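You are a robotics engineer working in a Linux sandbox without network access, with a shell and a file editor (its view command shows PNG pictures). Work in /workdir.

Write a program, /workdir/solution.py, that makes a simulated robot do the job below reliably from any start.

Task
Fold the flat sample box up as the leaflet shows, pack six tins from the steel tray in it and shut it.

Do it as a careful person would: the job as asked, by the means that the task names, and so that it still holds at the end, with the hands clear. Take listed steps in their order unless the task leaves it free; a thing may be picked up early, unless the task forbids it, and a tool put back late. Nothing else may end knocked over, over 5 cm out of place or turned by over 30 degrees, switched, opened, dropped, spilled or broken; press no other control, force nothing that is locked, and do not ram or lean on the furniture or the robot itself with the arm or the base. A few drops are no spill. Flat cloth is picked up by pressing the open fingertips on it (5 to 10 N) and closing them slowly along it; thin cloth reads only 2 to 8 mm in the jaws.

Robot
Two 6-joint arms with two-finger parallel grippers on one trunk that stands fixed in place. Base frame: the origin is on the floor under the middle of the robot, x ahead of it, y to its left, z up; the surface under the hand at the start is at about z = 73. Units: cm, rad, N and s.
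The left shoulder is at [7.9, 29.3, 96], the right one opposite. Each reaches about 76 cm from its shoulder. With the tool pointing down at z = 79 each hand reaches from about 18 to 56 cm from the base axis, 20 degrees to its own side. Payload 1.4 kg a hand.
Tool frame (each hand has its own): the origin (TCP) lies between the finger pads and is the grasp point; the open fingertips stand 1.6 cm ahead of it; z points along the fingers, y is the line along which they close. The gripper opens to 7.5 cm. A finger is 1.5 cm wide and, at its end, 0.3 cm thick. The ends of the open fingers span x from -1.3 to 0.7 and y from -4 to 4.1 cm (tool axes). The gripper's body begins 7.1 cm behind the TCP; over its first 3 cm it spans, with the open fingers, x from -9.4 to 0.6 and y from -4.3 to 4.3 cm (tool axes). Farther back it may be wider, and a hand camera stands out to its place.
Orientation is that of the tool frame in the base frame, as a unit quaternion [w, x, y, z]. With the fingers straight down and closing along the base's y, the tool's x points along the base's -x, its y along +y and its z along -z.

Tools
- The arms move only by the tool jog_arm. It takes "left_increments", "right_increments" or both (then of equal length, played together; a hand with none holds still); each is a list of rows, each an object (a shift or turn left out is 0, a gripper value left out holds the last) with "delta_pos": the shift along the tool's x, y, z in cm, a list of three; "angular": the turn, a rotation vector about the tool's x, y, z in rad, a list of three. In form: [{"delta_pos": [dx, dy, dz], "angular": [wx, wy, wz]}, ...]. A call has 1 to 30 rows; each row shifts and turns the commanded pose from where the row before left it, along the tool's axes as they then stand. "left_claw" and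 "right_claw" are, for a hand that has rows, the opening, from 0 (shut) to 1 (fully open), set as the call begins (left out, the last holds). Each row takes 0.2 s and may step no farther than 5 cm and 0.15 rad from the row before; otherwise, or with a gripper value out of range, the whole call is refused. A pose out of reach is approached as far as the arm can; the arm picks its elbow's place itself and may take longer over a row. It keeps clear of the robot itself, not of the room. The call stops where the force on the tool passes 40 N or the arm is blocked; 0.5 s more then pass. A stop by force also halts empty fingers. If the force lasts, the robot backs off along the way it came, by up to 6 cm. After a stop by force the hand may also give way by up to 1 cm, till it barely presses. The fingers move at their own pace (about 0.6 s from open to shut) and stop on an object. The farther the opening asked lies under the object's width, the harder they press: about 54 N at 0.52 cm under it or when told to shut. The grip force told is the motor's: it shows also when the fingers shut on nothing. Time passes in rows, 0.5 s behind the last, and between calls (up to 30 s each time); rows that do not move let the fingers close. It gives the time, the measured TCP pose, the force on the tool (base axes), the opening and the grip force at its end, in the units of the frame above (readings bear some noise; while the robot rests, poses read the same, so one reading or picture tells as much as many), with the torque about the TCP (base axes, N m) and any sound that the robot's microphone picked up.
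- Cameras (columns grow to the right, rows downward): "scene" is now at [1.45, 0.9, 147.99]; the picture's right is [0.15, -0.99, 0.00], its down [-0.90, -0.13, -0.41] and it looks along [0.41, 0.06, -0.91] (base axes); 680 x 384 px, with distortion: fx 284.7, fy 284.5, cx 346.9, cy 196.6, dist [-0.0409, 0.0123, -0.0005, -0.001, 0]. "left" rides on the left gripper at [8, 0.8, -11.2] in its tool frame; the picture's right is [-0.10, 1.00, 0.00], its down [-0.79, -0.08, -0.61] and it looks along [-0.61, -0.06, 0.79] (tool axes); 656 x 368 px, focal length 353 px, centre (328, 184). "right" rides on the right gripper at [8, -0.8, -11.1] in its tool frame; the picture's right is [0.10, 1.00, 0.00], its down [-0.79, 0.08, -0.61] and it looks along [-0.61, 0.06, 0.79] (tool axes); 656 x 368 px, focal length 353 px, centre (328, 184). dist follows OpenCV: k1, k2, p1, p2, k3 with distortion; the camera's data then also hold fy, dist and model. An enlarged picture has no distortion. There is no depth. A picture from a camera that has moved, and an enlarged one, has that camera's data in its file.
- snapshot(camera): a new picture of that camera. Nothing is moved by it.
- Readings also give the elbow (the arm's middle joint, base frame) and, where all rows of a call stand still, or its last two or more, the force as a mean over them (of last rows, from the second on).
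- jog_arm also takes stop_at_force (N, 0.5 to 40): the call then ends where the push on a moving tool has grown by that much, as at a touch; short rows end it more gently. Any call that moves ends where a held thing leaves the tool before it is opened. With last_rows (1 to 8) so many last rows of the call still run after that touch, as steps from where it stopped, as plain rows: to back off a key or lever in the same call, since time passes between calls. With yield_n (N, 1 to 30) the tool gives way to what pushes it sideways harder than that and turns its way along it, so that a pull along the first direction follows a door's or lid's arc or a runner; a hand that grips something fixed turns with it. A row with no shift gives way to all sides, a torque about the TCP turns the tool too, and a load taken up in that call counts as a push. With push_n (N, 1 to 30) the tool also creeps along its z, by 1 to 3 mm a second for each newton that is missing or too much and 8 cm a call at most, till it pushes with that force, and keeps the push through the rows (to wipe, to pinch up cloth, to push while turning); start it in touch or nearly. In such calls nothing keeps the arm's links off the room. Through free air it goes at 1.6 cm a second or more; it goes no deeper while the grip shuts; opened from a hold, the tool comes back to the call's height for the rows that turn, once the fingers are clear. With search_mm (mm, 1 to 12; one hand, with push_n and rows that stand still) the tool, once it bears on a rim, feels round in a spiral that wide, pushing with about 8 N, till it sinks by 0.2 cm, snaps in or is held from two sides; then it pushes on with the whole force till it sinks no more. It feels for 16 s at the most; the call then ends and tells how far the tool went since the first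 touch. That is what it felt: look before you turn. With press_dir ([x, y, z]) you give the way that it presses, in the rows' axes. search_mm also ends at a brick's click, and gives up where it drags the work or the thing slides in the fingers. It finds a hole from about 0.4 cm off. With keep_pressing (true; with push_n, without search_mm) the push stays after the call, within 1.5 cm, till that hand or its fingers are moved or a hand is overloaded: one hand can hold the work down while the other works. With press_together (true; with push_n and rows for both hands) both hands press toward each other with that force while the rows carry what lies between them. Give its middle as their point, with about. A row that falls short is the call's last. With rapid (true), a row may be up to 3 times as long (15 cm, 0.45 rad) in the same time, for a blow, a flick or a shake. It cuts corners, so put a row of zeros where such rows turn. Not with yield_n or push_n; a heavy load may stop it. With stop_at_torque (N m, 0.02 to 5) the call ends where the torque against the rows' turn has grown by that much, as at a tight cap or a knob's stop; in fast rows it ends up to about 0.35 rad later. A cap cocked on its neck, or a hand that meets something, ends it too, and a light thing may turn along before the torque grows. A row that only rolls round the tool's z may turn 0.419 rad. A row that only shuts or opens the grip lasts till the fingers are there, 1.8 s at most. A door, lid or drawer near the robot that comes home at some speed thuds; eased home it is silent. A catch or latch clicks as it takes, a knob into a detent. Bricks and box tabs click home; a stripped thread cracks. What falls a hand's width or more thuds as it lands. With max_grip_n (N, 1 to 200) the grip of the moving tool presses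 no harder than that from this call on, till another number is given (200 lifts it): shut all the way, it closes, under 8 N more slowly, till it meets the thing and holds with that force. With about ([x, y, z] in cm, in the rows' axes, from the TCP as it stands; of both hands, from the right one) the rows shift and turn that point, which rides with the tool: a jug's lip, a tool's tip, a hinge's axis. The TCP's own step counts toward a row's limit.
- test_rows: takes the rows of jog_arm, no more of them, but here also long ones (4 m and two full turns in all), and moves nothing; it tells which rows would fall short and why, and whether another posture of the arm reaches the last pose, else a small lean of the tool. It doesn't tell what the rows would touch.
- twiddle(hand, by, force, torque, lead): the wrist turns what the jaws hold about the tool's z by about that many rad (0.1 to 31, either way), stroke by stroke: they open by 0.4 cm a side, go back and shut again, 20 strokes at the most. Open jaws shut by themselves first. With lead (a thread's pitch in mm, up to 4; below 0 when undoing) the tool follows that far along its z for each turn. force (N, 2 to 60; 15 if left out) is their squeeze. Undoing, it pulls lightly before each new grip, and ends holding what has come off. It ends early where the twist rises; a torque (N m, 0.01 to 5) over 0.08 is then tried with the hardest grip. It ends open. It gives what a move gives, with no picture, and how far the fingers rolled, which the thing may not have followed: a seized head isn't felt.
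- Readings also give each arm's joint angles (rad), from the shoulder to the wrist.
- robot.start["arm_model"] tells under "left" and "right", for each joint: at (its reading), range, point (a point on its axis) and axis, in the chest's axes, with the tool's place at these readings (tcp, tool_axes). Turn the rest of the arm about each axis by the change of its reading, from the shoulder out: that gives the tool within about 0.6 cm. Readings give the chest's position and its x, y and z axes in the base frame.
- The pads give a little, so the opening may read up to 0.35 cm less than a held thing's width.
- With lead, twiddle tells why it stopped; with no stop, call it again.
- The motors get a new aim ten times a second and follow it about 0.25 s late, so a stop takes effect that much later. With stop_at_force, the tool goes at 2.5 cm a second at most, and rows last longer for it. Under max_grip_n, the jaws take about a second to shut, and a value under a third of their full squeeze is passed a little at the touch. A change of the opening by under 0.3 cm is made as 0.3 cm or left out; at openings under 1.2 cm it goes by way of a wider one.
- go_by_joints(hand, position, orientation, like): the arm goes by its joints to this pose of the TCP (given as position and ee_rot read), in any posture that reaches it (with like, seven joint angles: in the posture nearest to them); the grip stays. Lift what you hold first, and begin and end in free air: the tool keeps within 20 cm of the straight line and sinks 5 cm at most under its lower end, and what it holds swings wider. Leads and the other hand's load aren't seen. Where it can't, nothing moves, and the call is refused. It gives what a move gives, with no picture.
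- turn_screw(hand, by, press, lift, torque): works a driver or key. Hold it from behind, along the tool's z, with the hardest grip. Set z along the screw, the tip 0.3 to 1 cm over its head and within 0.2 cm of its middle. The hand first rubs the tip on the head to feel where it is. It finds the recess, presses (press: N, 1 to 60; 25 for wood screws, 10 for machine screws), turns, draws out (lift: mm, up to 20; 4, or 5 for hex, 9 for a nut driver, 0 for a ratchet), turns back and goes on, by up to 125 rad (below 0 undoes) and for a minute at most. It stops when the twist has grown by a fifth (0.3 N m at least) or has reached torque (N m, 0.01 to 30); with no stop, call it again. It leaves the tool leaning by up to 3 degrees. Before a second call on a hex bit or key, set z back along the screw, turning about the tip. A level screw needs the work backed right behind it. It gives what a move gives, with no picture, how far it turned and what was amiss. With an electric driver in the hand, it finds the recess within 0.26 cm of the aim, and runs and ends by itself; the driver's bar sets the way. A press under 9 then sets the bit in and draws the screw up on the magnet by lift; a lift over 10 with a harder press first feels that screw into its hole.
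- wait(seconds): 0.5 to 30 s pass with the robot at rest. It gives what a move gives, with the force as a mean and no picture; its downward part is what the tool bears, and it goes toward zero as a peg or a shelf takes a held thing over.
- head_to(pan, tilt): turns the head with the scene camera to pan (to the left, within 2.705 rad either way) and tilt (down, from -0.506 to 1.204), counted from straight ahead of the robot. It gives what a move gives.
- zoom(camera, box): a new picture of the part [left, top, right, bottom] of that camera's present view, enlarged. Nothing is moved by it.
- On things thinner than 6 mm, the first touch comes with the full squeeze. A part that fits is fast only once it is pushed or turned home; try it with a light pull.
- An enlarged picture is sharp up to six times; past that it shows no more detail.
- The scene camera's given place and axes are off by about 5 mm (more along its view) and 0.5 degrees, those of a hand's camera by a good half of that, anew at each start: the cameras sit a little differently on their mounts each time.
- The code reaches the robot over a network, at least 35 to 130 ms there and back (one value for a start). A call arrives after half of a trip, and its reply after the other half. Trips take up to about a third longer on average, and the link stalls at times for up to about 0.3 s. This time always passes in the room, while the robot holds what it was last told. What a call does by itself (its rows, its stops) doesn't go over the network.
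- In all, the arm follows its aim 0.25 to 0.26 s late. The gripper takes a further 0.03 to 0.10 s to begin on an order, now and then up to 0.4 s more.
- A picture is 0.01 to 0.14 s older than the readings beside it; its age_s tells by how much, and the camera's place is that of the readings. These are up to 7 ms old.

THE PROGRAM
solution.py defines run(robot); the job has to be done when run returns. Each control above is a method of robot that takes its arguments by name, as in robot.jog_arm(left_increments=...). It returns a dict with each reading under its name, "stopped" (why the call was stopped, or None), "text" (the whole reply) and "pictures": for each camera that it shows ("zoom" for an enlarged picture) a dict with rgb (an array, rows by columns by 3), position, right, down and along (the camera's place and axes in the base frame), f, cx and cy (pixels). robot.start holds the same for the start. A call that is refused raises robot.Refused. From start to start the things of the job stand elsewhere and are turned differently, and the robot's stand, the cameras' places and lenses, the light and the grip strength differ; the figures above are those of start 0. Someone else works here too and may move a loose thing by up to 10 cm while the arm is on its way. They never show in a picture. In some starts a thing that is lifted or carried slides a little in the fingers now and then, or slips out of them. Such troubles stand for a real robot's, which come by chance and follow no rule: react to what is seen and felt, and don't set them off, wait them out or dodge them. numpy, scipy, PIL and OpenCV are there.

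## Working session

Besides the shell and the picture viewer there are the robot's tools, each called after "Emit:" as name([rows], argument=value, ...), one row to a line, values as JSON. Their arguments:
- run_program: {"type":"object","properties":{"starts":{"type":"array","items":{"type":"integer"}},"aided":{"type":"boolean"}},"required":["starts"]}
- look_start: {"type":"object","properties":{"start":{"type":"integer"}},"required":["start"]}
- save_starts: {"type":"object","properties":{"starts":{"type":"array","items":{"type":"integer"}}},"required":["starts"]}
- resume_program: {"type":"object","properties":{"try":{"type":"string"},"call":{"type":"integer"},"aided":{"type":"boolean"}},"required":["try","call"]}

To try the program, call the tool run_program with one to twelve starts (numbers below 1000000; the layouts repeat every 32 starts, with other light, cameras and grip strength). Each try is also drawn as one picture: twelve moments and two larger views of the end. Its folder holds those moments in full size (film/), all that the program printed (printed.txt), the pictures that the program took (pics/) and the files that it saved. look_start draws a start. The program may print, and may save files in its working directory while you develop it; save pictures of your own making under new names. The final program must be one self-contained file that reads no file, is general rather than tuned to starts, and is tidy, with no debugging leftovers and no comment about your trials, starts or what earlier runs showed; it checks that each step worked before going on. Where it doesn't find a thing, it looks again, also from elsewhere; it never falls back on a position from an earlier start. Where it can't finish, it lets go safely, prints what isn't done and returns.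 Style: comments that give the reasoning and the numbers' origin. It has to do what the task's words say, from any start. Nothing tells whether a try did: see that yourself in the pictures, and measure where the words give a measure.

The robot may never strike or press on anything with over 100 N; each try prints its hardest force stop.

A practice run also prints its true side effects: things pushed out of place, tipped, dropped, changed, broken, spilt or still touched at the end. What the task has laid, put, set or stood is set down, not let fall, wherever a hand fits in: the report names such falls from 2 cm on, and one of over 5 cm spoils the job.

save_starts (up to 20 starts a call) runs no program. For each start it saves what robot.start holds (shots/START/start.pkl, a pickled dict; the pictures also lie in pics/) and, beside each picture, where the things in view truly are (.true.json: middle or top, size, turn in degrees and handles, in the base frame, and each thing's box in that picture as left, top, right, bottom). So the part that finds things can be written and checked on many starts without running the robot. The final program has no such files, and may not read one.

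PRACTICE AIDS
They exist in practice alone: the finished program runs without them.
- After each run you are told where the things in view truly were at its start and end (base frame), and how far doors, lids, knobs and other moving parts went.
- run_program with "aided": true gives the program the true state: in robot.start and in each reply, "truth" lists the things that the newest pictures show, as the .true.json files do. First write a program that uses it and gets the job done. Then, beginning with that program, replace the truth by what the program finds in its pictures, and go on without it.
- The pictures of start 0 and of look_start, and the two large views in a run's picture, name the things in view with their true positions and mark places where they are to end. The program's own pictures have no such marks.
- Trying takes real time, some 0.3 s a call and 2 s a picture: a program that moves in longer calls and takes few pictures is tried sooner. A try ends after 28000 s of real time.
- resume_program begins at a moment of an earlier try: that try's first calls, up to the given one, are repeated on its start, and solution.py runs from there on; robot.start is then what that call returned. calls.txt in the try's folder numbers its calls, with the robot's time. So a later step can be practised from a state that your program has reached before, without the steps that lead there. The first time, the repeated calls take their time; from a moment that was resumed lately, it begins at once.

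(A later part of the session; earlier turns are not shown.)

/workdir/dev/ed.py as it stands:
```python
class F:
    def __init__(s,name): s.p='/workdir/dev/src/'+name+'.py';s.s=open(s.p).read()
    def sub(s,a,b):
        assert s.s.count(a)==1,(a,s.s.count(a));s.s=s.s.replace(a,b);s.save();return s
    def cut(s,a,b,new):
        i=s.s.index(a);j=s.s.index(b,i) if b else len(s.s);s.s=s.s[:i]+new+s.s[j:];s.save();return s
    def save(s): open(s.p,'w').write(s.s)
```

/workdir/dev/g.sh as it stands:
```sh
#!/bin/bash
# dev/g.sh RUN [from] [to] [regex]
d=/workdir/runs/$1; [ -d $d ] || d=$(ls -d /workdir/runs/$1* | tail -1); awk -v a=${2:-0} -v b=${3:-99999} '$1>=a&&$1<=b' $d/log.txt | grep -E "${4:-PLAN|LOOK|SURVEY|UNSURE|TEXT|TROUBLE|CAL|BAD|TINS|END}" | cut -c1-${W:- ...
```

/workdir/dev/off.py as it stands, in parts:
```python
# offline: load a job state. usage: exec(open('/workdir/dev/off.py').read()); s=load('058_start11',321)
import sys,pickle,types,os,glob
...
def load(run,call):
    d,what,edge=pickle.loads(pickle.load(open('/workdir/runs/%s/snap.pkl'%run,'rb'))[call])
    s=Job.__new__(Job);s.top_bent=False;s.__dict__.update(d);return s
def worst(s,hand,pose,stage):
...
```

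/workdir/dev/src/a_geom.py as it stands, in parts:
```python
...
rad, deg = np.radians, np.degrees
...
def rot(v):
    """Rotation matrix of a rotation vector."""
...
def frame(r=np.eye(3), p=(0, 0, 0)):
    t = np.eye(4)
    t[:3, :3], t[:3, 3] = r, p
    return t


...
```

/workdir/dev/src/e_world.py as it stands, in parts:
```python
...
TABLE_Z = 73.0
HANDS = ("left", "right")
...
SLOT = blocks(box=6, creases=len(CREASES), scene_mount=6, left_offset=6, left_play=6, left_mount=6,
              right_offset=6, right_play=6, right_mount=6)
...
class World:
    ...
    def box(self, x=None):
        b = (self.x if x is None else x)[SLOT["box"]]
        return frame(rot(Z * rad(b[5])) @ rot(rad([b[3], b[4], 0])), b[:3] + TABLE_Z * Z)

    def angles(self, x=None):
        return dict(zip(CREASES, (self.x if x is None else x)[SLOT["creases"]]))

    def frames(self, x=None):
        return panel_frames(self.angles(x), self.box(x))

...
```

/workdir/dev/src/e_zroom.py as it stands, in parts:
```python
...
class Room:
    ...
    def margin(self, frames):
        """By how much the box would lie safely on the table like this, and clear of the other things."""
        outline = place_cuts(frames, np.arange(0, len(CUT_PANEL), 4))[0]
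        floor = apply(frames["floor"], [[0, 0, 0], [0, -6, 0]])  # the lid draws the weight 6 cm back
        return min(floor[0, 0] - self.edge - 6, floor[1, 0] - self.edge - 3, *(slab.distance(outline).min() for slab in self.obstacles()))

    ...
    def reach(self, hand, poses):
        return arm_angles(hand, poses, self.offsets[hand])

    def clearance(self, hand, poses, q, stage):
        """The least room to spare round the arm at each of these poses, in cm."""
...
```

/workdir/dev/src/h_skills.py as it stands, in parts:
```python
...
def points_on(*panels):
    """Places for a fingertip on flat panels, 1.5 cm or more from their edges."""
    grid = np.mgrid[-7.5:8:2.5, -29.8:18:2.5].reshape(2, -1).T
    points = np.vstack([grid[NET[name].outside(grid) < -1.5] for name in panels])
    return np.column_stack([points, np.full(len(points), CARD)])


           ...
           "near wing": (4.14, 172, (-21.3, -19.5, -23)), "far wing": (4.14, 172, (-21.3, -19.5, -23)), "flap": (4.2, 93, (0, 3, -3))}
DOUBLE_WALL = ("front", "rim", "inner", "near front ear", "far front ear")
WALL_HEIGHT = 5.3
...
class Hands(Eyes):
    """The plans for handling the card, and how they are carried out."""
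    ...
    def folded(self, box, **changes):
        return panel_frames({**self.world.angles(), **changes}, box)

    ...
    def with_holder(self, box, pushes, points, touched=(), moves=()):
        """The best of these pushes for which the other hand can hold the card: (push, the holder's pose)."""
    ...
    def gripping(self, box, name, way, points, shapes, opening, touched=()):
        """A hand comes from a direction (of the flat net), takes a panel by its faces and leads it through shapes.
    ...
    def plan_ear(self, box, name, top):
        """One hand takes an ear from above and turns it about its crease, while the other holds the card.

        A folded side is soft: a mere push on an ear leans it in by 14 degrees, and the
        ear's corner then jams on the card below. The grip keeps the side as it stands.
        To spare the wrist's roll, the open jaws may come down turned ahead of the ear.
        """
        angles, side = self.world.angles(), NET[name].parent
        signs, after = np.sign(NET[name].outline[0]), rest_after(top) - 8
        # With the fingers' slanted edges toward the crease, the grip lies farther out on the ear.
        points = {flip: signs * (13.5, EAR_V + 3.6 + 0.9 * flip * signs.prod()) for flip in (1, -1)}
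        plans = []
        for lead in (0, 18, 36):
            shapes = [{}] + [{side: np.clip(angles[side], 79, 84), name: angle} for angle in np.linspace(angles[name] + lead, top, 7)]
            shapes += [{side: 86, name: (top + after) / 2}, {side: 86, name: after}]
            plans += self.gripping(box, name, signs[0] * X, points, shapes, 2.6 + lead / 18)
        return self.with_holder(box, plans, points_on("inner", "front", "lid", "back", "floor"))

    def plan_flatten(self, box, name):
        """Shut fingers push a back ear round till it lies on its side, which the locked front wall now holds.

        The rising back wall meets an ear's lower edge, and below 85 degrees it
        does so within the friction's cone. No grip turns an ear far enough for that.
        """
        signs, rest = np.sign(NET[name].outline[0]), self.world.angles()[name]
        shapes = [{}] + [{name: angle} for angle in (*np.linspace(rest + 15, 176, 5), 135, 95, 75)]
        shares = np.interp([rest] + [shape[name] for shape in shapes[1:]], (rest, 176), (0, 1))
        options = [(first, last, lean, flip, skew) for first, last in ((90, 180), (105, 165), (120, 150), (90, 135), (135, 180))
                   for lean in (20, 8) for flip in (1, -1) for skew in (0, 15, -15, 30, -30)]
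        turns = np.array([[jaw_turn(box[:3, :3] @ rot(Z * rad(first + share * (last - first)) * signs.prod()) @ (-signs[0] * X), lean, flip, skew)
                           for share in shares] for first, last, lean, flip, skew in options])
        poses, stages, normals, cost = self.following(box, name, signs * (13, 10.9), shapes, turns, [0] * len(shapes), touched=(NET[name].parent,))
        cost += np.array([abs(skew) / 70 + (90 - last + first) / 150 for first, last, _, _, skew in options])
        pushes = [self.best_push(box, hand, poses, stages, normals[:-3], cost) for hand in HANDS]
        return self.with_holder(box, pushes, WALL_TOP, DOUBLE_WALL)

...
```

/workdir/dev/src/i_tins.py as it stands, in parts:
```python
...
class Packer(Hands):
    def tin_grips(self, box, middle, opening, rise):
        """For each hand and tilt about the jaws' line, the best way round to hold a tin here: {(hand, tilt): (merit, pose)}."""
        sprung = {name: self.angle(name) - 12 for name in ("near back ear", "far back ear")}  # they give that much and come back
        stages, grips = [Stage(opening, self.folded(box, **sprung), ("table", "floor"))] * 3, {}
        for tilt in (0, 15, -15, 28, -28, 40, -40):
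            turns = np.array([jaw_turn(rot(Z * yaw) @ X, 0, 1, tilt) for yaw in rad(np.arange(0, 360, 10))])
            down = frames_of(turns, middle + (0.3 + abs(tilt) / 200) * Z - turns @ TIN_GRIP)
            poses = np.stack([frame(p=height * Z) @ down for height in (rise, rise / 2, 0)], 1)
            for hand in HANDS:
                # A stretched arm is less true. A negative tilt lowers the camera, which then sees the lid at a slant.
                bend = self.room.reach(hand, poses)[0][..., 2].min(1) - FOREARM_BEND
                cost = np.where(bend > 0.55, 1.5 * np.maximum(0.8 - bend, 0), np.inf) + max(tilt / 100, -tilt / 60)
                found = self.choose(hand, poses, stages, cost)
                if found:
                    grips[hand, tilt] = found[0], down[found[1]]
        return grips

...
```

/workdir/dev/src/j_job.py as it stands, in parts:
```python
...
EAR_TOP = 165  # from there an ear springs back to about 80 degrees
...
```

```bash
cd /workdir; cat dev/src/e_yfind.py | sed -n '/def find_standing/,$p'; cat > dev/t.py <<'E'
exec(open('/workdir/dev/ed.py').read())
F('h_skills').cut('''        plans = []
        for lead in (0, 18, 36):''','''    def plan_flatten''','''        for stand in sorted({np.clip(angles[side], 79, 84), 84, 86}):  # a far side that leans less is nearer to the arm
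            plans = []
            for lead in (0, 18, 36):
                shapes = [{}] + [{side: stand, name: angle} for angle in np.linspace(angles[name] + lead, top, 7)]
                shapes += [{side: 86, name: (top + after) / 2}, {side: 86, name: after}]
                plans += self.gripping(box, name, signs[0] * X, points, shapes, 2.6 + lead / 18)
            plan = self.with_holder(box, plans, points_on("inner", "front", "lid", "back", "floor"))
            if plan:
                return plan
        return None

''')
exec(open('/workdir/dev/off.py').read())
for run,c,name in (('068_start29',223,'far front ear'),('068_start27',233,'far front ear'),('068_start16',235,'far back ear')):
    s=load(run,c);print(run)
    for x in ((41,42.5,44) if '16' not in run else (36.5,38,39.5,41)):
        for yaw in (-8,-1,6,13,20,27,34):
            row=''
            for y in np.arange(-31.5,-14,3):
                b=frame(rot(Z*rad(yaw)),[x,y,TABLE_Z]);m=s.room.margin(s.folded(b))
                p=s.plan_ear(b,name,EAR_TOP)
                row+=' %5.1f%s'%(m,'%d'%round(deg(np.arccos(p[0].stages[3].frames['far'][2,2]))) if p else ' .')
            print(x,'%3d'%yaw,row)
E
python3 dev/t.py 2>&1 | cut -c1-230
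```

```text
def find_standing(view, pose, frames):
    """What stands behind the box, as the leaflet does: whatever is there that is not of the wood's colour.

    Each is given as a block over all of the table that it hides, as high as the leaflet (27 cm).
    """
    pitch = 0.5
    pixels, grid = top_view(view, pose, TABLE_Z, frames["floor"][:2, 3] + [4, -42], (50, 88), pitch)
    red, _, blue = cv2.split(np.log(cv2.GaussianBlur(view.sample(view.rgb, pixels), (0, 0), 1) + 10))
    bare = np.isinf(first_panel_hit(frames, pose[:3, 3], grid.reshape(-1, 3))).reshape(red.shape)
    from_card = pitch * cv2.distanceTransform(bare.astype(np.uint8), cv2.DIST_L2, 3)
    shown = view.shows(pixels) & (from_card > 1.5)
    if not np.any(shown & (from_card < 4.5)):
        return []
    wood = np.median((blue - red)[shown & (from_card < 4.5)])
    other = cv2.morphologyEx((shown & (blue - red > wood + 0.16)).astype(np.uint8), cv2.MORPH_OPEN, np.ones((3, 3)))
    count, labels = cv2.connectedComponents(other)
    patches = [(grid[labels == k][:, :2], view.green(pixels)[labels == k].mean()) for k in range(1, count)]
    # The tray and the floor beside the table are pale too, but bear no green pictures of the box.
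    return [Slab(cv2.convexHull(points.astype(np.float32))[:, 0], TABLE_Z, TABLE_Z + 27)
            for points, green in patches if len(points) * pitch ** 2 > 30 and green > 0.03]


def find_tray(tins, last=None):
    """The tray's pose by the rows that its tins stand in, and how many of them do; of equal ones, that nearest the last."""
    options = []
    for a, b in permutations(tins, 2):
        if abs(np.linalg.norm(b - a) - 7.57) < 0.6:
            for yaw, slot in product(np.arctan2(*(b - a)[1::-1]) + np.array([0, np.pi / 2]), TRAY_SLOTS):
                tray = frame(rot(Z * yaw), a - rot(Z * yaw) @ slot)
                misses = cdist(apply(tray, TRAY_SLOTS), tins).min(1)
                moved = 0 if last is None else cdist(apply(tray, TRAY_SLOTS), apply(last, TRAY_SLOTS)).min(1).mean()
                options.append((np.sum(misses < 0.9), -moved - misses[misses < 0.9].mean(), tray))
    count, _, tray = max(options, key=lambda option: option[:2], default=(0, 0, last))
    return tray, count


def find_tins(view, pose, height, corner, size, pitch):
    """The middles of the tins whose lids lie at this height, best first, each with its score (0 to 1).

    A lid's cream label is 2.05 cm in radius. All the way round it has more blue than
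    its gold rim, the tray, the table and the card; in shadow it still has a greater share of blue.
    """
    pixels, grid = top_view(view, pose, height, corner, size, pitch)
    shown = view.shows(pixels, view.bare).astype(np.float32)
    red, _, blue = cv2.split(np.log(cv2.GaussianBlur(view.sample(view.rgb, pixels), (0, 0), 0.6) + 10))
    cues = np.dstack([blue, blue - red])

    def at(image, radius, way):
        move = np.column_stack([np.eye(2), -radius * way[::-1] / pitch])
        return cv2.warpAffine(image, move, image.shape[1::-1])

    plain = np.dstack([cv2.morphologyEx(blue, cv2.MORPH_CLOSE, np.ones((int(0.3 / pitch) * 2 + 1,) * 2)), cues[..., 1]])  # without the print
    falls, sight = [], unit(grid.mean((0, 1)) - pose[:3, 3])
    for way in np.array([(np.cos(angle), np.sin(angle)) for angle in rad(np.arange(0, 360, 15))]):
        if way @ sight[:2] > 0.68:  # at a slant the far rim is too thin to show
            continue
        inside = np.minimum(at(plain, 1.0, way), at(plain, 1.7, way))
        fall = (inside - np.minimum(at(cues, 2.2, way), at(cues, 2.2 + 2 * pitch, way))).max(-1)
        seen = np.minimum(*(at(shown, radius, way) for radius in (1.5, 2.5))) > 0.5
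        falls.append(np.where(seen, np.clip(fall / 0.25, -1, 1), 0.4))
    score = cv2.GaussianBlur(np.sort(falls, 0)[:len(falls) // 2].mean(0), (0, 0), 0.15 / pitch)
    found = []
    while score.max() > 0.5:
        cell = np.array(np.unravel_index(score.argmax(), score.shape))
        cells = np.argwhere(score > 0.9 * score.max())
        middle = cells[np.linalg.norm(cells - cell, axis=1) < 1 / pitch].mean(0)
        found.append((np.r_[corner + middle * pitch, height - TIN_HEIGHT / 2], score.max()))
        cv2.circle(score, cell[::-1].tolist(), int(4 / pitch), 0, -1)
    return found
068_start29
41  -8   -0.284  -0.284  -0.284  -0.286  -0.2 .  -0.2 .
41  -1   -0.279  -0.279  -0.284  -0.284  -0.2 .  -0.2 .
41   6   -0.279  -0.279  -0.2 .  -0.2 .  -0.2 .  -0.2 .
41  13   -0.2 .  -0.2 .  -0.2 .  -0.2 .  -0.2 .  -0.2 .
41  20   -0.2 .  -0.2 .  -0.2 .  -0.2 .  -0.2 .  -0.2 .
41  27   -0.2 .  -0.2 .  -0.2 .  -0.2 .  -0.2 .  -0.2 .
41  34   -0.2 .  -0.2 .  -0.2 .  -0.2 .  -0.2 .  -0.2 .
42.5  -8    1.284   1.284   1.2 .   1.2 .   1.2 .   1.2 .
42.5  -1    1.284   1.284   1.284   1.286   1.2 .   1.2 .
42.5   6    1.284   1.284   1.284   1.284   1.2 .   1.2 .
42.5  13    1.279   1.2 .   1.2 .   1.2 .   1.2 .   1.2 .
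42.5  20    1.2 .   1.2 .   1.2 .   1.2 .   1.2 .   1.2 .
42.5  27    1.2 .   1.2 .   1.2 .   1.2 .   1.2 .   1.2 .
42.5  34    1.2 .   1.2 .   1.2 .   1.2 .   1.2 .   1.2 .
44  -8    2.886   2.8 .   2.8 .   2.8 .   2.8 .   2.8 .
44  -1    2.886   2.886   2.8 .   2.8 .   2.8 .   2.8 .
44   6    2.884   2.884   2.8 .   2.8 .   2.8 .   2.8 .
44  13    2.884   2.884   2.884   2.8 .   2.8 .   2.8 .
44  20    2.8 .   2.8 .   2.8 .   2.8 .   2.8 .   2.8 .
44  27    2.8 .   2.8 .   2.8 .   2.8 .   2.8 .   2.8 .
44  34    2.8 .   2.8 .   2.8 .   2.8 .   2.8 .   2.8 .
068_start27
41  -8   -1.084  -1.084  -1.084  -1.084  -1.0 .  -1.0 .
41  -1   -1.080  -1.084  -1.084  -1.084  -1.0 .  -1.0 .
41   6   -1.080  -1.080  -1.0 .  -1.0 .  -1.0 .  -1.0 .
41  13   -1.0 .  -1.0 .  -1.0 .  -1.0 .  -1.0 .  -1.0 .
41  20   -1.0 .  -1.0 .  -1.0 .  -1.0 .  -1.0 .  -1.0 .
41  27   -1.0 .  -1.0 .  -1.0 .  -1.0 .  -1.0 .  -1.0 .
41  34   -1.0 .  -1.0 .  -1.0 .  -1.0 .  -1.0 .  -1.0 .
42.5  -8    0.584   0.584   0.586   0.586   0.5 .   0.5 .
42.5  -1    0.584   0.584   0.584   0.5 .   0.5 .   0.5 .
42.5   6    0.5 .   0.5 .   0.5 .   0.5 .   0.5 .   0.5 .
42.5  13    0.5 .   0.5 .   0.5 .   0.5 .   0.5 .   0.5 .
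42.5  20    0.5 .   0.5 .   0.5 .   0.5 .   0.5 .   0.5 .
42.5  27    0.5 .   0.5 .   0.5 .   0.5 .   0.5 .   0.5 .
42.5  34    0.5 .   0.5 .   0.5 .   0.5 .   0.5 .   0.5 .
44  -8    2.086   2.0 .   2.0 .   2.0 .   2.0 .   2.0 .
44  -1    2.086   2.086   2.0 .   2.0 .   2.0 .   2.0 .
44   6    2.084   2.0 .   2.0 .   2.0 .   2.0 .   2.0 .
44  13    2.0 .   2.0 .   2.0 .   2.0 .   2.0 .   2.0 .
44  20    2.084   2.084   2.0 .   2.0 .   2.0 .   2.0 .
44  27    2.0 .   2.0 .   2.0 .   2.0 .   2.0 .   2.0 .
44  34    2.0 .   2.0 .   2.0 .   2.0 .   2.0 .   2.0 .
068_start16
36.5  -8    8.384   8.784   9.184   9.584   9.084   7.984
36.5  -1    8.484   8.584   8.284   7.984   6.584   5.484
36.5   6    7.984   7.684   6.8 .   6.186   4.384   3.286
36.5  13    7.284   6.4 .   5.4 .   3.7 .   1.9 .   0.9 .
36.5  20    6.4 .   5.0 .   3.4 .   1.2 .  -0.3 .  -0.3 .
36.5  27    5.3 .   3.5 .   1.0 .  -0.3 .  -0.3 .  -0.3 .
36.5  34    3.7 .   1.0 .  -0.3 .  -0.3 .  -0.3 .  -0.3 .
38  -8    6.884   7.284   7.684   8.084   7.584   6.584
38  -1    6.984   7.084   6.7 .   6.5 .   5.5 .   4.286
38   6    6.584   6.286   5.5 .   4.8 .   3.0 .   1.8 .
38  13    6.086   5.0 .   4.1 .   2.7 .   0.6 .  -0.3 .
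38  20    5.2 .   3.8 .   2.5 .   0.2 .  -0.3 .  -0.3 .
38  27    4.1 .   2.5 .   0.1 .  -0.3 .  -0.3 .  -0.3 .
38  34    2.8 .   0.4 .  -0.3 .  -0.3 .  -0.3 .  -0.3 .
39.5  -8    5.384   5.886   6.286   6.5 .   6.4 .   5.2 .
39.5  -1    5.486   5.586   5.4 .   5.0 .   4.2 .   2.8 .
39.5   6    5.1 .   4.8 .   4.1 .   3.3 .   2.0 .   0.4 .
39.5  13    4.5 .   3.9 .   2.7 .   1.7 .  -0.3 .  -0.3 .
39.5  20    3.8 .   2.6 .   1.3 .  -0.3 .  -0.3 .  -0.3 .
39.5  27    3.0 .   1.2 .  -0.3 .  -0.3 .  -0.3 .  -0.3 .
39.5  34    1.7 .  -0.3 .  -0.4 .  -0.3 .  -0.3 .  -0.3 .
41  -8    3.884   4.3 .   4.7 .   5.0 .   5.0 .   3.9 .
41  -1    4.0 .   4.0 .   3.9 .   3.6 .   3.1 .   1.6 .
41   6    3.6 .   3.3 .   2.8 .   2.1 .   0.8 .  -0.3 .
41  13    3.2 .   2.5 .   1.5 .   0.5 .  -0.3 .  -0.3 .
41  20    2.6 .   1.4 .   0.0 .  -0.5 .  -0.3 .  -0.3 .
41  27    1.8 .   0.1 .  -1.5 .  -0.9 .  -0.3 .  -0.3 .
41  34    0.6 .  -1.4 .  -1.9 .  -1.1 .  -0.3 .  -0.3 .
```

```bash
cd /workdir; cat > dev/t.py <<'E'
exec(open('/workdir/dev/off.py').read())
s=load('068_start27',233)
def choose(hand,poses,stages,cost,batch=250):
    if hand=='left' or stages[0].other is not None: return None
    if abs(deg(np.arccos(stages[3].frames['far'][2,2]))-84)>0.5: return None
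    q,room=s.room.reach(hand,poses)
    for i in range(len(poses)):
        j=room[i].argmin()
        cl=np.array([s.room.clearance(hand,poses[[i],k],q[[i],k],st)[0] for k,st in enumerate(stages)]);k=cl.argmin()
        if room[i].min()>-0.25: print(i,'room',room[i].round(2)[[0,1,2,5,8,9,11]],j,q[i,j].round(2),'cl',cl.min().round(1),k,worst(s,hand,poses[i,k],stages[k])[0])
    print()
s.choose=choose
for x,y,yaw in ((44,-21,6),(44,-21,20),(44,-21,34)):
    print(x,y,yaw)
    s.plan_ear(frame(rot(Z*rad(yaw)),[x,y,TABLE_Z]),'far front ear',165)
E
python3 dev/t.py 2>&1 | cut -c1-230
```

```text
44 -21 6



44 -21 20
0 room [-0.04  0.12  0.14  0.15  0.14  0.21  0.15] 0 [0.4  1.27 0.49 1.48 1.56 1.65] cl 1.8 2 (1.82, 'front', [-0.6, 1.4, 1.0])

2 room [-0.24  0.08  0.19  0.39  0.22  0.4   0.38] 0 [0.47 1.39 0.24 1.58 1.76 1.4 ] cl 1.8 1 (1.8, 'table', [0.5, 1.4, 1.0])
4 room [-0.01  0.12  0.22  0.56  0.27  0.54  0.55] 0 [0.54 1.26 0.49 1.44 1.97 1.46] cl 1.8 1 (1.77, 'table', [0.5, 1.4, 1.0])

2 room [-0.09  0.09  0.28  0.39  0.22  0.4   0.38] 0 [0.47 1.34 0.33 1.47 1.74 1.08] cl 1.8 1 (1.79, 'table', [0.5, 1.4, 1.0])
4 room [0.15 0.23 0.37 0.56 0.27 0.54 0.55] 0 [0.54 1.09 0.82 1.15 1.93 1.12] cl 1.8 1 (1.75, 'table', [0.5, 1.4, 1.0])

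44 -21 34
0 room [0.13 0.24 0.25 0.26 0.25 0.3  0.26] 0 [0.47 1.1  0.84 1.31 1.58 1.47] cl 1.8 2 (1.82, 'front', [-0.6, 1.4, 1.0])
2 room [0.14 0.25 0.26 0.46 0.27 0.44 0.46] 0 [0.54 1.08 0.86 1.31 1.79 1.54] cl 1.7 2 (1.74, 'front', [0.5, 1.4, 1.0])
4 room [0.11 0.24 0.25 0.61 0.26 0.56 0.61] 0 [0.61 1.09 0.84 1.33 1.99 1.61] cl 1.7 2 (1.73, 'front', [0.5, 1.4, 1.0])

0 room [0.04 0.16 0.25 0.26 0.25 0.3  0.26] 0 [0.47 1.2  0.64 1.4  1.58 1.16] cl 1.9 1 (1.85, 'table', [-0.6, 1.4, 1.0])
2 room [0.18 0.26 0.33 0.45 0.27 0.44 0.46] 0 [0.54 1.06 0.88 1.23 1.77 1.22] cl 1.8 1 (1.8, 'table', [0.5, 1.4, 1.0])
4 room [0.26 0.33 0.39 0.61 0.26 0.56 0.61] 0 [0.61 0.98 1.04 1.1  1.97 1.27] cl 1.8 1 (1.77, 'table', [0.5, 1.4, 1.0])

0 room [-0.23  0.07  0.26  0.26  0.25  0.3   0.26] 0 [0.49 1.4  0.24 1.6  1.58 0.86] cl 1.8 1 (1.82, 'table', [-0.6, 1.4, 1.0])
2 room [0.2  0.27 0.39 0.45 0.27 0.44 0.46] 0 [0.54 1.05 0.91 1.16 1.74 0.9 ] cl 1.8 1 (1.79, 'table', [0.5, 1.4, 1.0])
4 room [0.34 0.4  0.5  0.6  0.26 0.56 0.61] 8 [ 0.31  1.06  1.04  1.14  1.18 -1.59] cl 1.8 1 (1.75, 'table', [0.5, 1.4, 1.0])
```

```bash
cd /workdir; cat dev/fake.py
```

```text
import sys,os,pickle,glob,time,json
os.makedirs('/tmp/fk%s'%sys.argv[1],exist_ok=True);os.chdir('/tmp/fk%s'%sys.argv[1])
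os.environ['OMP_NUM_THREADS']=os.environ['OPENBLAS_NUM_THREADS']='1'
exec(''.join(open(f).read() for f in sorted(glob.glob('/workdir/dev/src/*.py')))+open('/workdir/dev/lab2.py').read())
exec(open('/workdir/dev/why.py').read())
EDGE={**dict.fromkeys((0,11,16,21,24),20),**dict.fromkeys((1,2,5,8,9,10,15,17,22,30),25),**dict.fromkeys((6,12,13,14,18,19,23,25,26,28),30),**dict.fromkeys((3,4,7,20,27,29,31),35)}
def layout(n):
    T=[t for f in glob.glob('/workdir/shots/%d/pics/*.true.json'%n) for d in [json.load(open(f))] for t in (d if isinstance(d,list) else d['things'])]
    b=[t for t in T if t['name']=='flat sample box'][0];tins=[np.array(c) for c in {tuple(t['centre']) for t in T if t['name']=='tin'}]
    tray,c=find_tray(tins);assert c==len(tins)>=3,(n,c,len(tins))
    return frame(rot(Z*rad(b['yaw']+180)),[*b['centre'][:2],73]),tray
class Fake:
    class Refused(Exception): pass
    def __init__(s,n):
        s.start=pickle.load(open('/workdir/shots/%d/start.pkl'%n,'rb'));s.r={k:v for k,v in s.start.items() if k!='pictures'};s.r['text']='';s.T={h:read_pose(s.r,h) for h in HANDS}
    def jog_arm(s,**k):
        r=s.r=dict(s.r,text='')
        for h in HANDS:
            for row in k.get(h+'_increments',[]):
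                s.T[h]=s.T[h]@frame(rot(row['angular']),row['delta_pos']);r['t']+=0.2
                if arm_angles(h,s.T[h])[1]<-0.03: r['text']='out of reach';log('REACH',h,ff(arm_angles(h,s.T[h])[0],2))
            r[h+'_position']=s.T[h][:3,3].tolist();r[h+'_ee_rot']=np.roll(Rotation.from_matrix(s.T[h][:3,:3]).as_quat(),1).tolist()
            r[h+'_joint angles']=np.insert(arm_angles(h,s.T[h])[0],2,0).tolist();r[h+'_wrist_force']=[0,0,0]
            if h+'_claw' in k: r[h+'_grip_width']=round(max(7.5*k[h+'_claw'],4.5 if h in JOB.carrying or k.get('max_grip_n')==45 else 0.27 if k.get('max_grip_n') in (25,30,200) else 0),2)
        return r
def make(n):
    global JOB
    B,tray=layout(n);s=JOB=Job(Fake(n));s.world.put_box(B,0.1);s.room.put_edge(EDGE[n]);s.room.put_tray(tray);s.room.loose=list(apply(tray,TRAY_SLOTS))
    x=max(B[0,3]+23,58,place_cuts(panel_frames({},B),slice(None))[0][:,0].max()+3);s.room.standing=[Slab([(x,B[1,3]-20),(x+20,B[1,3]-20),(x+20,B[1,3]+20),(x,B[1,3]+20)],73,100)]
    def look(h=None):
        sh_=dict(s.shapes[0])
        if 'rim' in sh_ and len(sh_)==2: r=10.5 if s.angle('rim','inner')<5 else 16.5;sh_={'rim':.78*r,'inner':.22*r}
        if sh_.get('flap',0)>46 and len(sh_)==1: sh_={'flap':48}
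        s.world=s.world.supposing(sh_);s.shapes=[{}]
    def survey():
        for h in HANDS: s.park(h)
        look();s.first_sight=True
    def bear(h,pose,at,force,split=None):
        s.play({h:[s.command(h,pose,-force*Z,at)]},4);s.last[h+'_wrist_force']=[0,0,13];return pose
    s.look=look;s.survey=survey;s.check=lambda h:None;s.snap=lambda h:None;s.bear_down=bear;s.note_packed=lambda v:0;s.tins_near=lambda v,m,r,*k:[m];
    def rat(*a): s.clicks+=2*(n%2)
    sq=s.squeeze
    def sq2(p): sq(p);s.clicks=2
    s.ratchet=rat;s.squeeze=sq2
    s.calibrated=set(HANDS);f=s.force;s.force=lambda h:np.array([0,0,13. if h in s.held else 0])
    return s
if __name__=='__main__':
  for n in map(int,sys.argv[2:]):
    LOG=open('log%d.txt'%n,'w');NC[0]=0;s=make(n);t=time.time();res='OK';B=s.world.box()
    sys.stdout=LOG
    try:
        for st in s.steps(): s.pursue(*st)
        for h in HANDS: s.park(h)
    except Unfinished as e: res='FAIL '+str(e);pickle.dump(state(s)|dict.fromkeys(('look','survey','check','snap','bear_down','note_packed','tins_near','force')),open('fail%d.pkl'%n,'wb'))
    sys.stdout=sys.__stdout__;LOG.flush();L=open('log%d.txt'%n).read().split('\n')
    print(n,'e',EDGE[n],ff([*B[:2,3],deg(yaw_of(B))],0),res,NC[0],'calls %ds'%(time.time()-t),[l.split()[2][0]+l.split()[3][0]+l.split()[-1] for l in L if 'PLAN drag' in l or 'PLAN slide' in l],sorted({l for l in L if l.startswith('While')}),flush=True)
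```

```bash
cd /workdir; for r in runs/068_* runs/066_*; do echo $r $(grep TINS $r/log.txt | head -1 | sed 's/loose.*//') "|" $(grep SURVEY $r/log.txt | head -1 | grep -o 'box [^ ]* [^ ]*'); done; python3 - <<'E'
import json,glob
for n in (16,27,29,11,21):
    f=sorted(glob.glob('/workdir/shots/%d/pics/*scene*.true.json'%n))
    t=json.load(open(f[0]))
    t=t if isinstance(t,list) else t.get('things',t)
    print(n,[{k:v for k,v in x.items() if k in('name','centre','size','yaw','top')} for x in t if 'leaf' in x['name'] or 'stand' in x['name']])
E
```

```text
runs/068_start11 5 TINS 6 edge 19.5 tray 34,28,151 stand ['58,-25,87,28'] | box 33.4,-8.2,13.2 33.4,-8.3,13.0
runs/068_start16 5 TINS 6 edge 19.2 tray 41,29,7 stand ['53,-51,90,7'] | box 36.6,-9.0,-8.5 36.9,-8.8,-8.0
runs/068_start17 5 TINS 6 edge 25.0 tray 47,21,2 stand ['63,-50,98,1'] | box 44.4,-14.7,14.2 44.1,-15.6,14.0
runs/068_start18 5 TINS 6 edge 29.2 tray 46,17,47 stand ['71,-53,96,-2'] | box 42.4,-25.5,-3.8 42.4,-25.9,-4.0
runs/068_start21 5 TINS 6 edge 19.8 tray 34,14,171 stand ['57,-60,89,-3'] | box 35.2,-17.8,-22.7 35.1,-16.9,-22.0
runs/068_start22 5 TINS 6 edge 24.8 tray 50,25,169 stand ['66,-43,96,11'] | box 42.5,-6.6,-3.5 42.2,-7.5,-4.0
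runs/068_start24 5 TINS 6 edge 20.2 tray 39,20,5 stand ['59,-45,94,12'] | box 40.2,-13.4,13.2 39.5,-13.9,13.0
runs/068_start25 5 TINS 6 edge 29.0 tray 56,24,90 stand ['71,-30,97,22'] | box 43.9,-6.9,-28.1 44.3,-6.1,-27.0
runs/068_start26 5 TINS 6 edge 30.0 tray 57,9,29 stand ['67,-66,103,-16'] | box 49.6,-24.5,-3.9 49.3,-24.7,-4.0
runs/068_start27 5 TINS 6 edge 34.5 tray 57,11,130 stand ['69,-66,104,-8'] | box 51.0,-23.8,-27.6 51.1,-23.6,-28.0
runs/068_start29 5 TINS 6 edge 34.8 tray 55,19,2 stand ['73,-43,105,11'] | box 51.7,-12.3,-2.8 51.6,-12.6,-3.0
runs/068_start31 5 TINS 6 edge 34.2 tray 57,22,139 stand ['74,-32,102,20'] | box 48.5,-9.4,-27.2 48.8,-10.2,-27.0
runs/066_start1 6 TINS 6 edge 26.2 tray 46,27,12 stand ['66,-44,101,12'] | box 47.8,-2.6,-15.2 46.2,-3.3,-15.0
runs/066_start11 5 TINS 6 edge 19.5 tray 34,28,151 stand ['58,-25,87,28'] | box 33.4,-8.2,13.2 33.4,-8.3,13.0
runs/066_start12 5 TINS 6 edge 30.2 tray 53,15,13 stand ['71,-53,102,1'] | box 48.5,-19.9,2.2 47.9,-20.1,2.0
runs/066_start15 5 TINS 6 edge 24.0 tray 45,17,155 stand ['63,-54,97,2'] | box 43.7,-13.0,-6.4 44.3,-13.4,-6.0
runs/066_start16 6 TINS 7 edge 19.2 tray 41,29,7 stand ['53,-51,90,7'] | box 36.6,-9.0,-8.5 36.9,-8.8,-8.0
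runs/066_start21 6 TINS 7 edge 19.8 tray 34,14,171 stand ['57,-60,89,-3'] | box 35.2,-17.9,-22.7 35.1,-16.9,-22.0
runs/066_start27 5 TINS 6 edge 34.5 tray 57,11,130 stand ['69,-66,104,-8'] | box 51.0,-23.8,-27.6 51.1,-23.6,-28.0
runs/066_start28 5 TINS 6 edge 29.8 tray 45,10,118 stand ['70,-67,106,-9'] | box 52.6,-24.8,6.4 52.4,-24.8,6.0
runs/066_start3 5 TINS 6 edge 34.8 tray 60,24,137 stand ['72,-47,102,5'] | box 49.0,-9.9,1.8 48.9,-9.9,2.0
runs/066_start5 6 TINS 6 edge 24.5 tray 49,17,83 stand ['62,-49,94,6'] | box 41.0,-16.2,-7.5 41.0,-16.2,-7.0
runs/066_start7 5 TINS 6 edge 34.5 tray 52,16,27 stand ['73,-48,102,4'] | box 48.8,-17.1,30.4 48.8,-17.4,31.0
runs/066_start8 5 TINS 6 edge 24.8 tray 51,17,146 stand ['67,-51,94,1'] | box 40.2,-9.3,25.5 39.9,-9.2,26.0
16 []
27 []
29 []
11 []
21 []
```

```bash
cd /workdir; cat > dev/t.py <<'E'
exec(open('/workdir/dev/off.py').read())
s=load('068_start27',233)
old=s.best_push
def gripping(box,name,way,points,shapes,opening,touched=()):
    got=[]
    def bp(box,hand,poses,stages,normals,cost):
        got.extend(old(box,hand,poses[[k]],stages,normals,cost[[k]]) for k in range(len(poses)))
    s.best_push=bp;Hands.gripping(s,box,name,way,points,shapes,opening,touched);return got
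def with_holder(box,pushes,*a):
    for p in filter(None,pushes):
        r=Hands.with_holder(s,box,[p],*a)
        if r: return r
s.gripping=gripping;s.with_holder=with_holder
for x in (42.5,44):
    for yaw in (-8,-1,6,13,20,27,34):
        row='';t=time.time()
        for y in np.arange(-31.5,-14,3):
            b=frame(rot(Z*rad(yaw)),[x,y,TABLE_Z]);m=s.room.margin(s.folded(b))
            p=s.plan_ear(b,'far front ear',EAR_TOP)
            row+=' %5.1f %s'%(m,'%d'%round(deg(np.arccos(p[0].stages[3].frames['far'][2,2]))) if p else ' .')
        print(x,'%3d'%yaw,row,round(time.time()-t))
E
python3 dev/t.py 2>&1 | cut -c1-230
```

```text
42.5  -8    0.5 84   0.5 84   0.5 86   0.5 86   0.5  .   0.5  . 2
42.5  -1    0.5 84   0.5 84   0.5 84   0.5  .   0.5  .   0.5  . 2
42.5   6    0.5  .   0.5  .   0.5  .   0.5  .   0.5  .   0.5  . 15
42.5  13    0.5 80   0.5  .   0.5  .   0.5  .   0.5  .   0.5  . 22
42.5  20    0.5  .   0.5  .   0.5  .   0.5  .   0.5  .   0.5  . 43
42.5  27    0.5 84   0.5  .   0.5  .   0.5  .   0.5  .   0.5  . 51
42.5  34    0.5  .   0.5  .   0.5  .   0.5  .   0.5  .   0.5  . 71
44  -8    2.0 86   2.0  .   2.0  .   2.0  .   2.0  .   2.0  . 1
44  -1    2.0 86   2.0 86   2.0  .   2.0  .   2.0  .   2.0  . 2
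44   6    2.0 84   2.0  .   2.0  .   2.0  .   2.0  .   2.0  . 5
44  13    2.0  .   2.0  .   2.0  .   2.0  .   2.0  .   2.0  . 18
44  20    2.0 84   2.0 84   2.0  .   2.0  .   2.0  .   2.0  . 20
44  27    2.0  .   2.0  .   2.0  .   2.0  .   2.0  .   2.0  . 48
44  34    2.0  .   2.0  .   2.0  .   2.0  .   2.0  .   2.0  . 62
```

```bash
cd /workdir; W=400 dev/g.sh 068_start27 209 231 . | cut -c1-330; sed -n 222,227p runs/068_start27/calls.txt | cut -c1-300; python3 - <<'E'
exec(open('/workdir/dev/off.py').read())
s=load('068_start27',209)
t,pl=s.plan_ear(s.world.box(),'near back ear',165)
print(s.room.reach('right',s.world.box()@t.poses))
print({h:s.world.x[SLOT[h+'_offset']] for h in HANDS},s.room.offsets)
E
```

```text
209 LOOK r 87/89 w0/270 s88 r74 box 42.6,-21.0,5.7 40.8,-21.6,4.0 far=80/80 farB=80/81 near=83 nearF=-9/-8 nearB=-10
209 STEP folding the near back ear in t=285 real=491
209 PLAN right m0.4 z 0.1,-0.0,-1.0 | at 0,10,2 z 0.2,-0.2,-1.0
210 r tip -12.9,-23.7,24.2 z 0.00,0.01,-1.00 e 0.1,0.1,-0.2 F 0,0,-4 M 0.04,-0.07,-0.07 w 2.04 0
211 l tip -0.1,14.9,2.9 z 0.11,-0.24,-0.97 e 0.1,-0.1,-0.2 F -1,2,-3 M -0.06,-0.03,0.05 w 0.0 43
212 l tip 0.5,9.8,3.6 z 0.21,-0.15,-0.97 e -0.0,-0.1,0.1 F -6,9,-0 M -0.06,0.03,0.02 w 0.0 43
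213 check l 84/87 w1/372 s80 box 42.6,-20.7,6.1 40.8,-21.6,4.0 far=79/80 farB=82/81 near=83/82 nearF=-9/-8 nearB=-10
214 l tip 0.6,9.7,1.2 z 0.21,-0.15,-0.97 e -0.0,-0.2,0.2 F -0,1,3 M -0.01,0.09,0.05 w 0.0 43
215 l tip 0.5,9.7,0.5 z 0.21,-0.15,-0.97 e -0.1,-0.1,0.3 F -3,6,4 M 0.00,0.01,0.05 w 0.0 43
216 l tip 0.5,9.8,0.4 z 0.21,-0.15,-0.97 e -0.2,-0.1,0.6 F -3,6,9 M 0.03,0.04,0.03 w 0.0 44
217 l tip 0.1,9.8,0.1 z 0.18,-0.16,-0.97 e 1.1,-1.7,1.7 F 0,3,17 M 0.08,0.11,-0.04 w 0.0 44
218 r tip -11.0,-10.2,6.5 z 0.12,0.00,-0.99 e -0.1,-0.2,0.0 F 3,-2,-1 M 0.00,0.11,0.03 w 2.65 0
219 check r 74/78 w0/320 s70 box 42.8,-20.7,5.6 40.8,-21.6,4.0 far=79 farB=81 near=83/82 nearF=-9/-8 nearB=-10/-8
220 r tip -10.5,-10.1,2.5 z 0.12,0.00,-0.99 e -0.1,-0.1,0.2 F -1,-0,3 M 0.02,0.04,0.02 w 2.65 0
221 r tip -10.4,-10.1,2.4 z 0.13,-0.00,-0.99 e -0.0,-0.1,0.1 F -1,-1,0 M -0.08,-0.02,-0.00 w 0.24 28
222 r tip -8.9,-5.1,2.8 z 0.16,-0.01,-0.99 e 0.2,-0.4,0.2 F 4,-1,-0 M 0.24,0.01,-0.83 w 0.27 30
223 r tip -8.9,-5.1,2.7 z 0.15,-0.02,-0.99 e 0.5,-0.8,0.4 F 3,-5,4 M 0.49,-0.04,-1.04 w 0.32 32
224 TEXT ['right hand out of reach, approached as far as the arm can: row 4 (row 4: the arm would meet the other arm; short by 0.4 cm and 0.14 rad)']
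224 r tip -8.3,-5.5,2.7 z 0.11,-0.02,-0.99 e 0.0,0.0,0.0 F -2,-0,-0 M -0.23,-0.10,0.02 w 0.24 28
224 TROUBLE a pose was out of reach ['fold_ear', 'turn', 'move', 'play']
225 r tip -8.0,-5.4,2.7 z 0.12,-0.01,-0.99 e 0.3,0.1,-0.0 F -1,-1,1 M -0.08,-0.10,0.03 w 7.49 0
226 r tip -8.9,-5.3,7.5 z 0.09,-0.00,-1.00 e -0.3,0.1,-0.1 F 1,-1,-3 M -0.07,-0.07,0.02 w 7.5 0
227 l tip 0.0,9.8,0.5 z 0.18,-0.16,-0.97 e 0.2,-0.2,0.4 F -4,7,4 M -0.00,-0.03,0.00 w 0.0 44
228 l tip -0.9,10.6,4.8 z 0.18,-0.15,-0.97 e 0.0,-0.0,-0.2 F 5,-7,-1 M -0.03,0.01,-0.06 w 0.0 44
229 l tip -7.0,59.8,24.2 z 0.00,0.00,-1.00 e 0.1,0.1,-0.2 F 4,1,1 M 0.04,-0.03,0.06 w 0.0 44
230 r tip -13.4,-24.1,23.8 z -0.01,0.02,-1.00 e -0.2,0.1,-0.5 F -6,2,-3 M 0.02,-0.08,0.06 w 7.5 0
222 311.3 s jog_arm
223 312.1 s jog_arm
224 313.5 s jog_arm
225 314.7 s jog_arm
226 316.1 s jog_arm
227 317.5 s jog_arm
(array([[-0.27,  0.14,  2.43,  0.45,  1.52,  1.38],
       [-0.26,  0.3 ,  2.46,  0.26,  1.52,  1.39],
       [-0.26,  0.3 ,  2.46,  0.26,  1.52,  1.39],
       [-0.21,  0.38,  2.32,  0.33,  1.53,  0.93],
       [-0.12,  0.43,  2.21,  0.38,  1.54,  0.51],
       [-0.01,  0.45,  2.16,  0.4 ,  1.56,  0.11],
       [ 0.1 ,  0.44,  2.17,  0.4 ,  1.57, -0.29],
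       [ 0.2 ,  0.4 ,  2.25,  0.36,  1.58, -0.7 ],
       [ 0.28,  0.34,  2.38,  0.3 ,  1.59, -1.13],
       [ 0.16,  0.48,  2.14,  0.46,  1.57, -0.53],
       [ 0.01,  0.51,  2.08,  0.49,  1.56,  0.05],
       [ 0.01,  0.39,  2.04,  0.63,  1.56,  0.05]]), array([0.62, 0.59, 0.59, 0.74, 0.84, 0.82, 0.83, 0.8 , 0.67, 0.81, 0.78, 0.77]))
{'left': array([-3.42,  0.94, -0.25,  1.41, -1.8 ,  0.15]), 'right': array([ 0.78, -0.5 ,  1.01, -5.66,  0.82,  2.61])} {'left': array([-0.06,  0.02, -0.01,  0.03, -0.03,  0.  ]), 'right': array([ 0.01, -0.02,  0.02, -0.09,  0.01,  0.05])}
```

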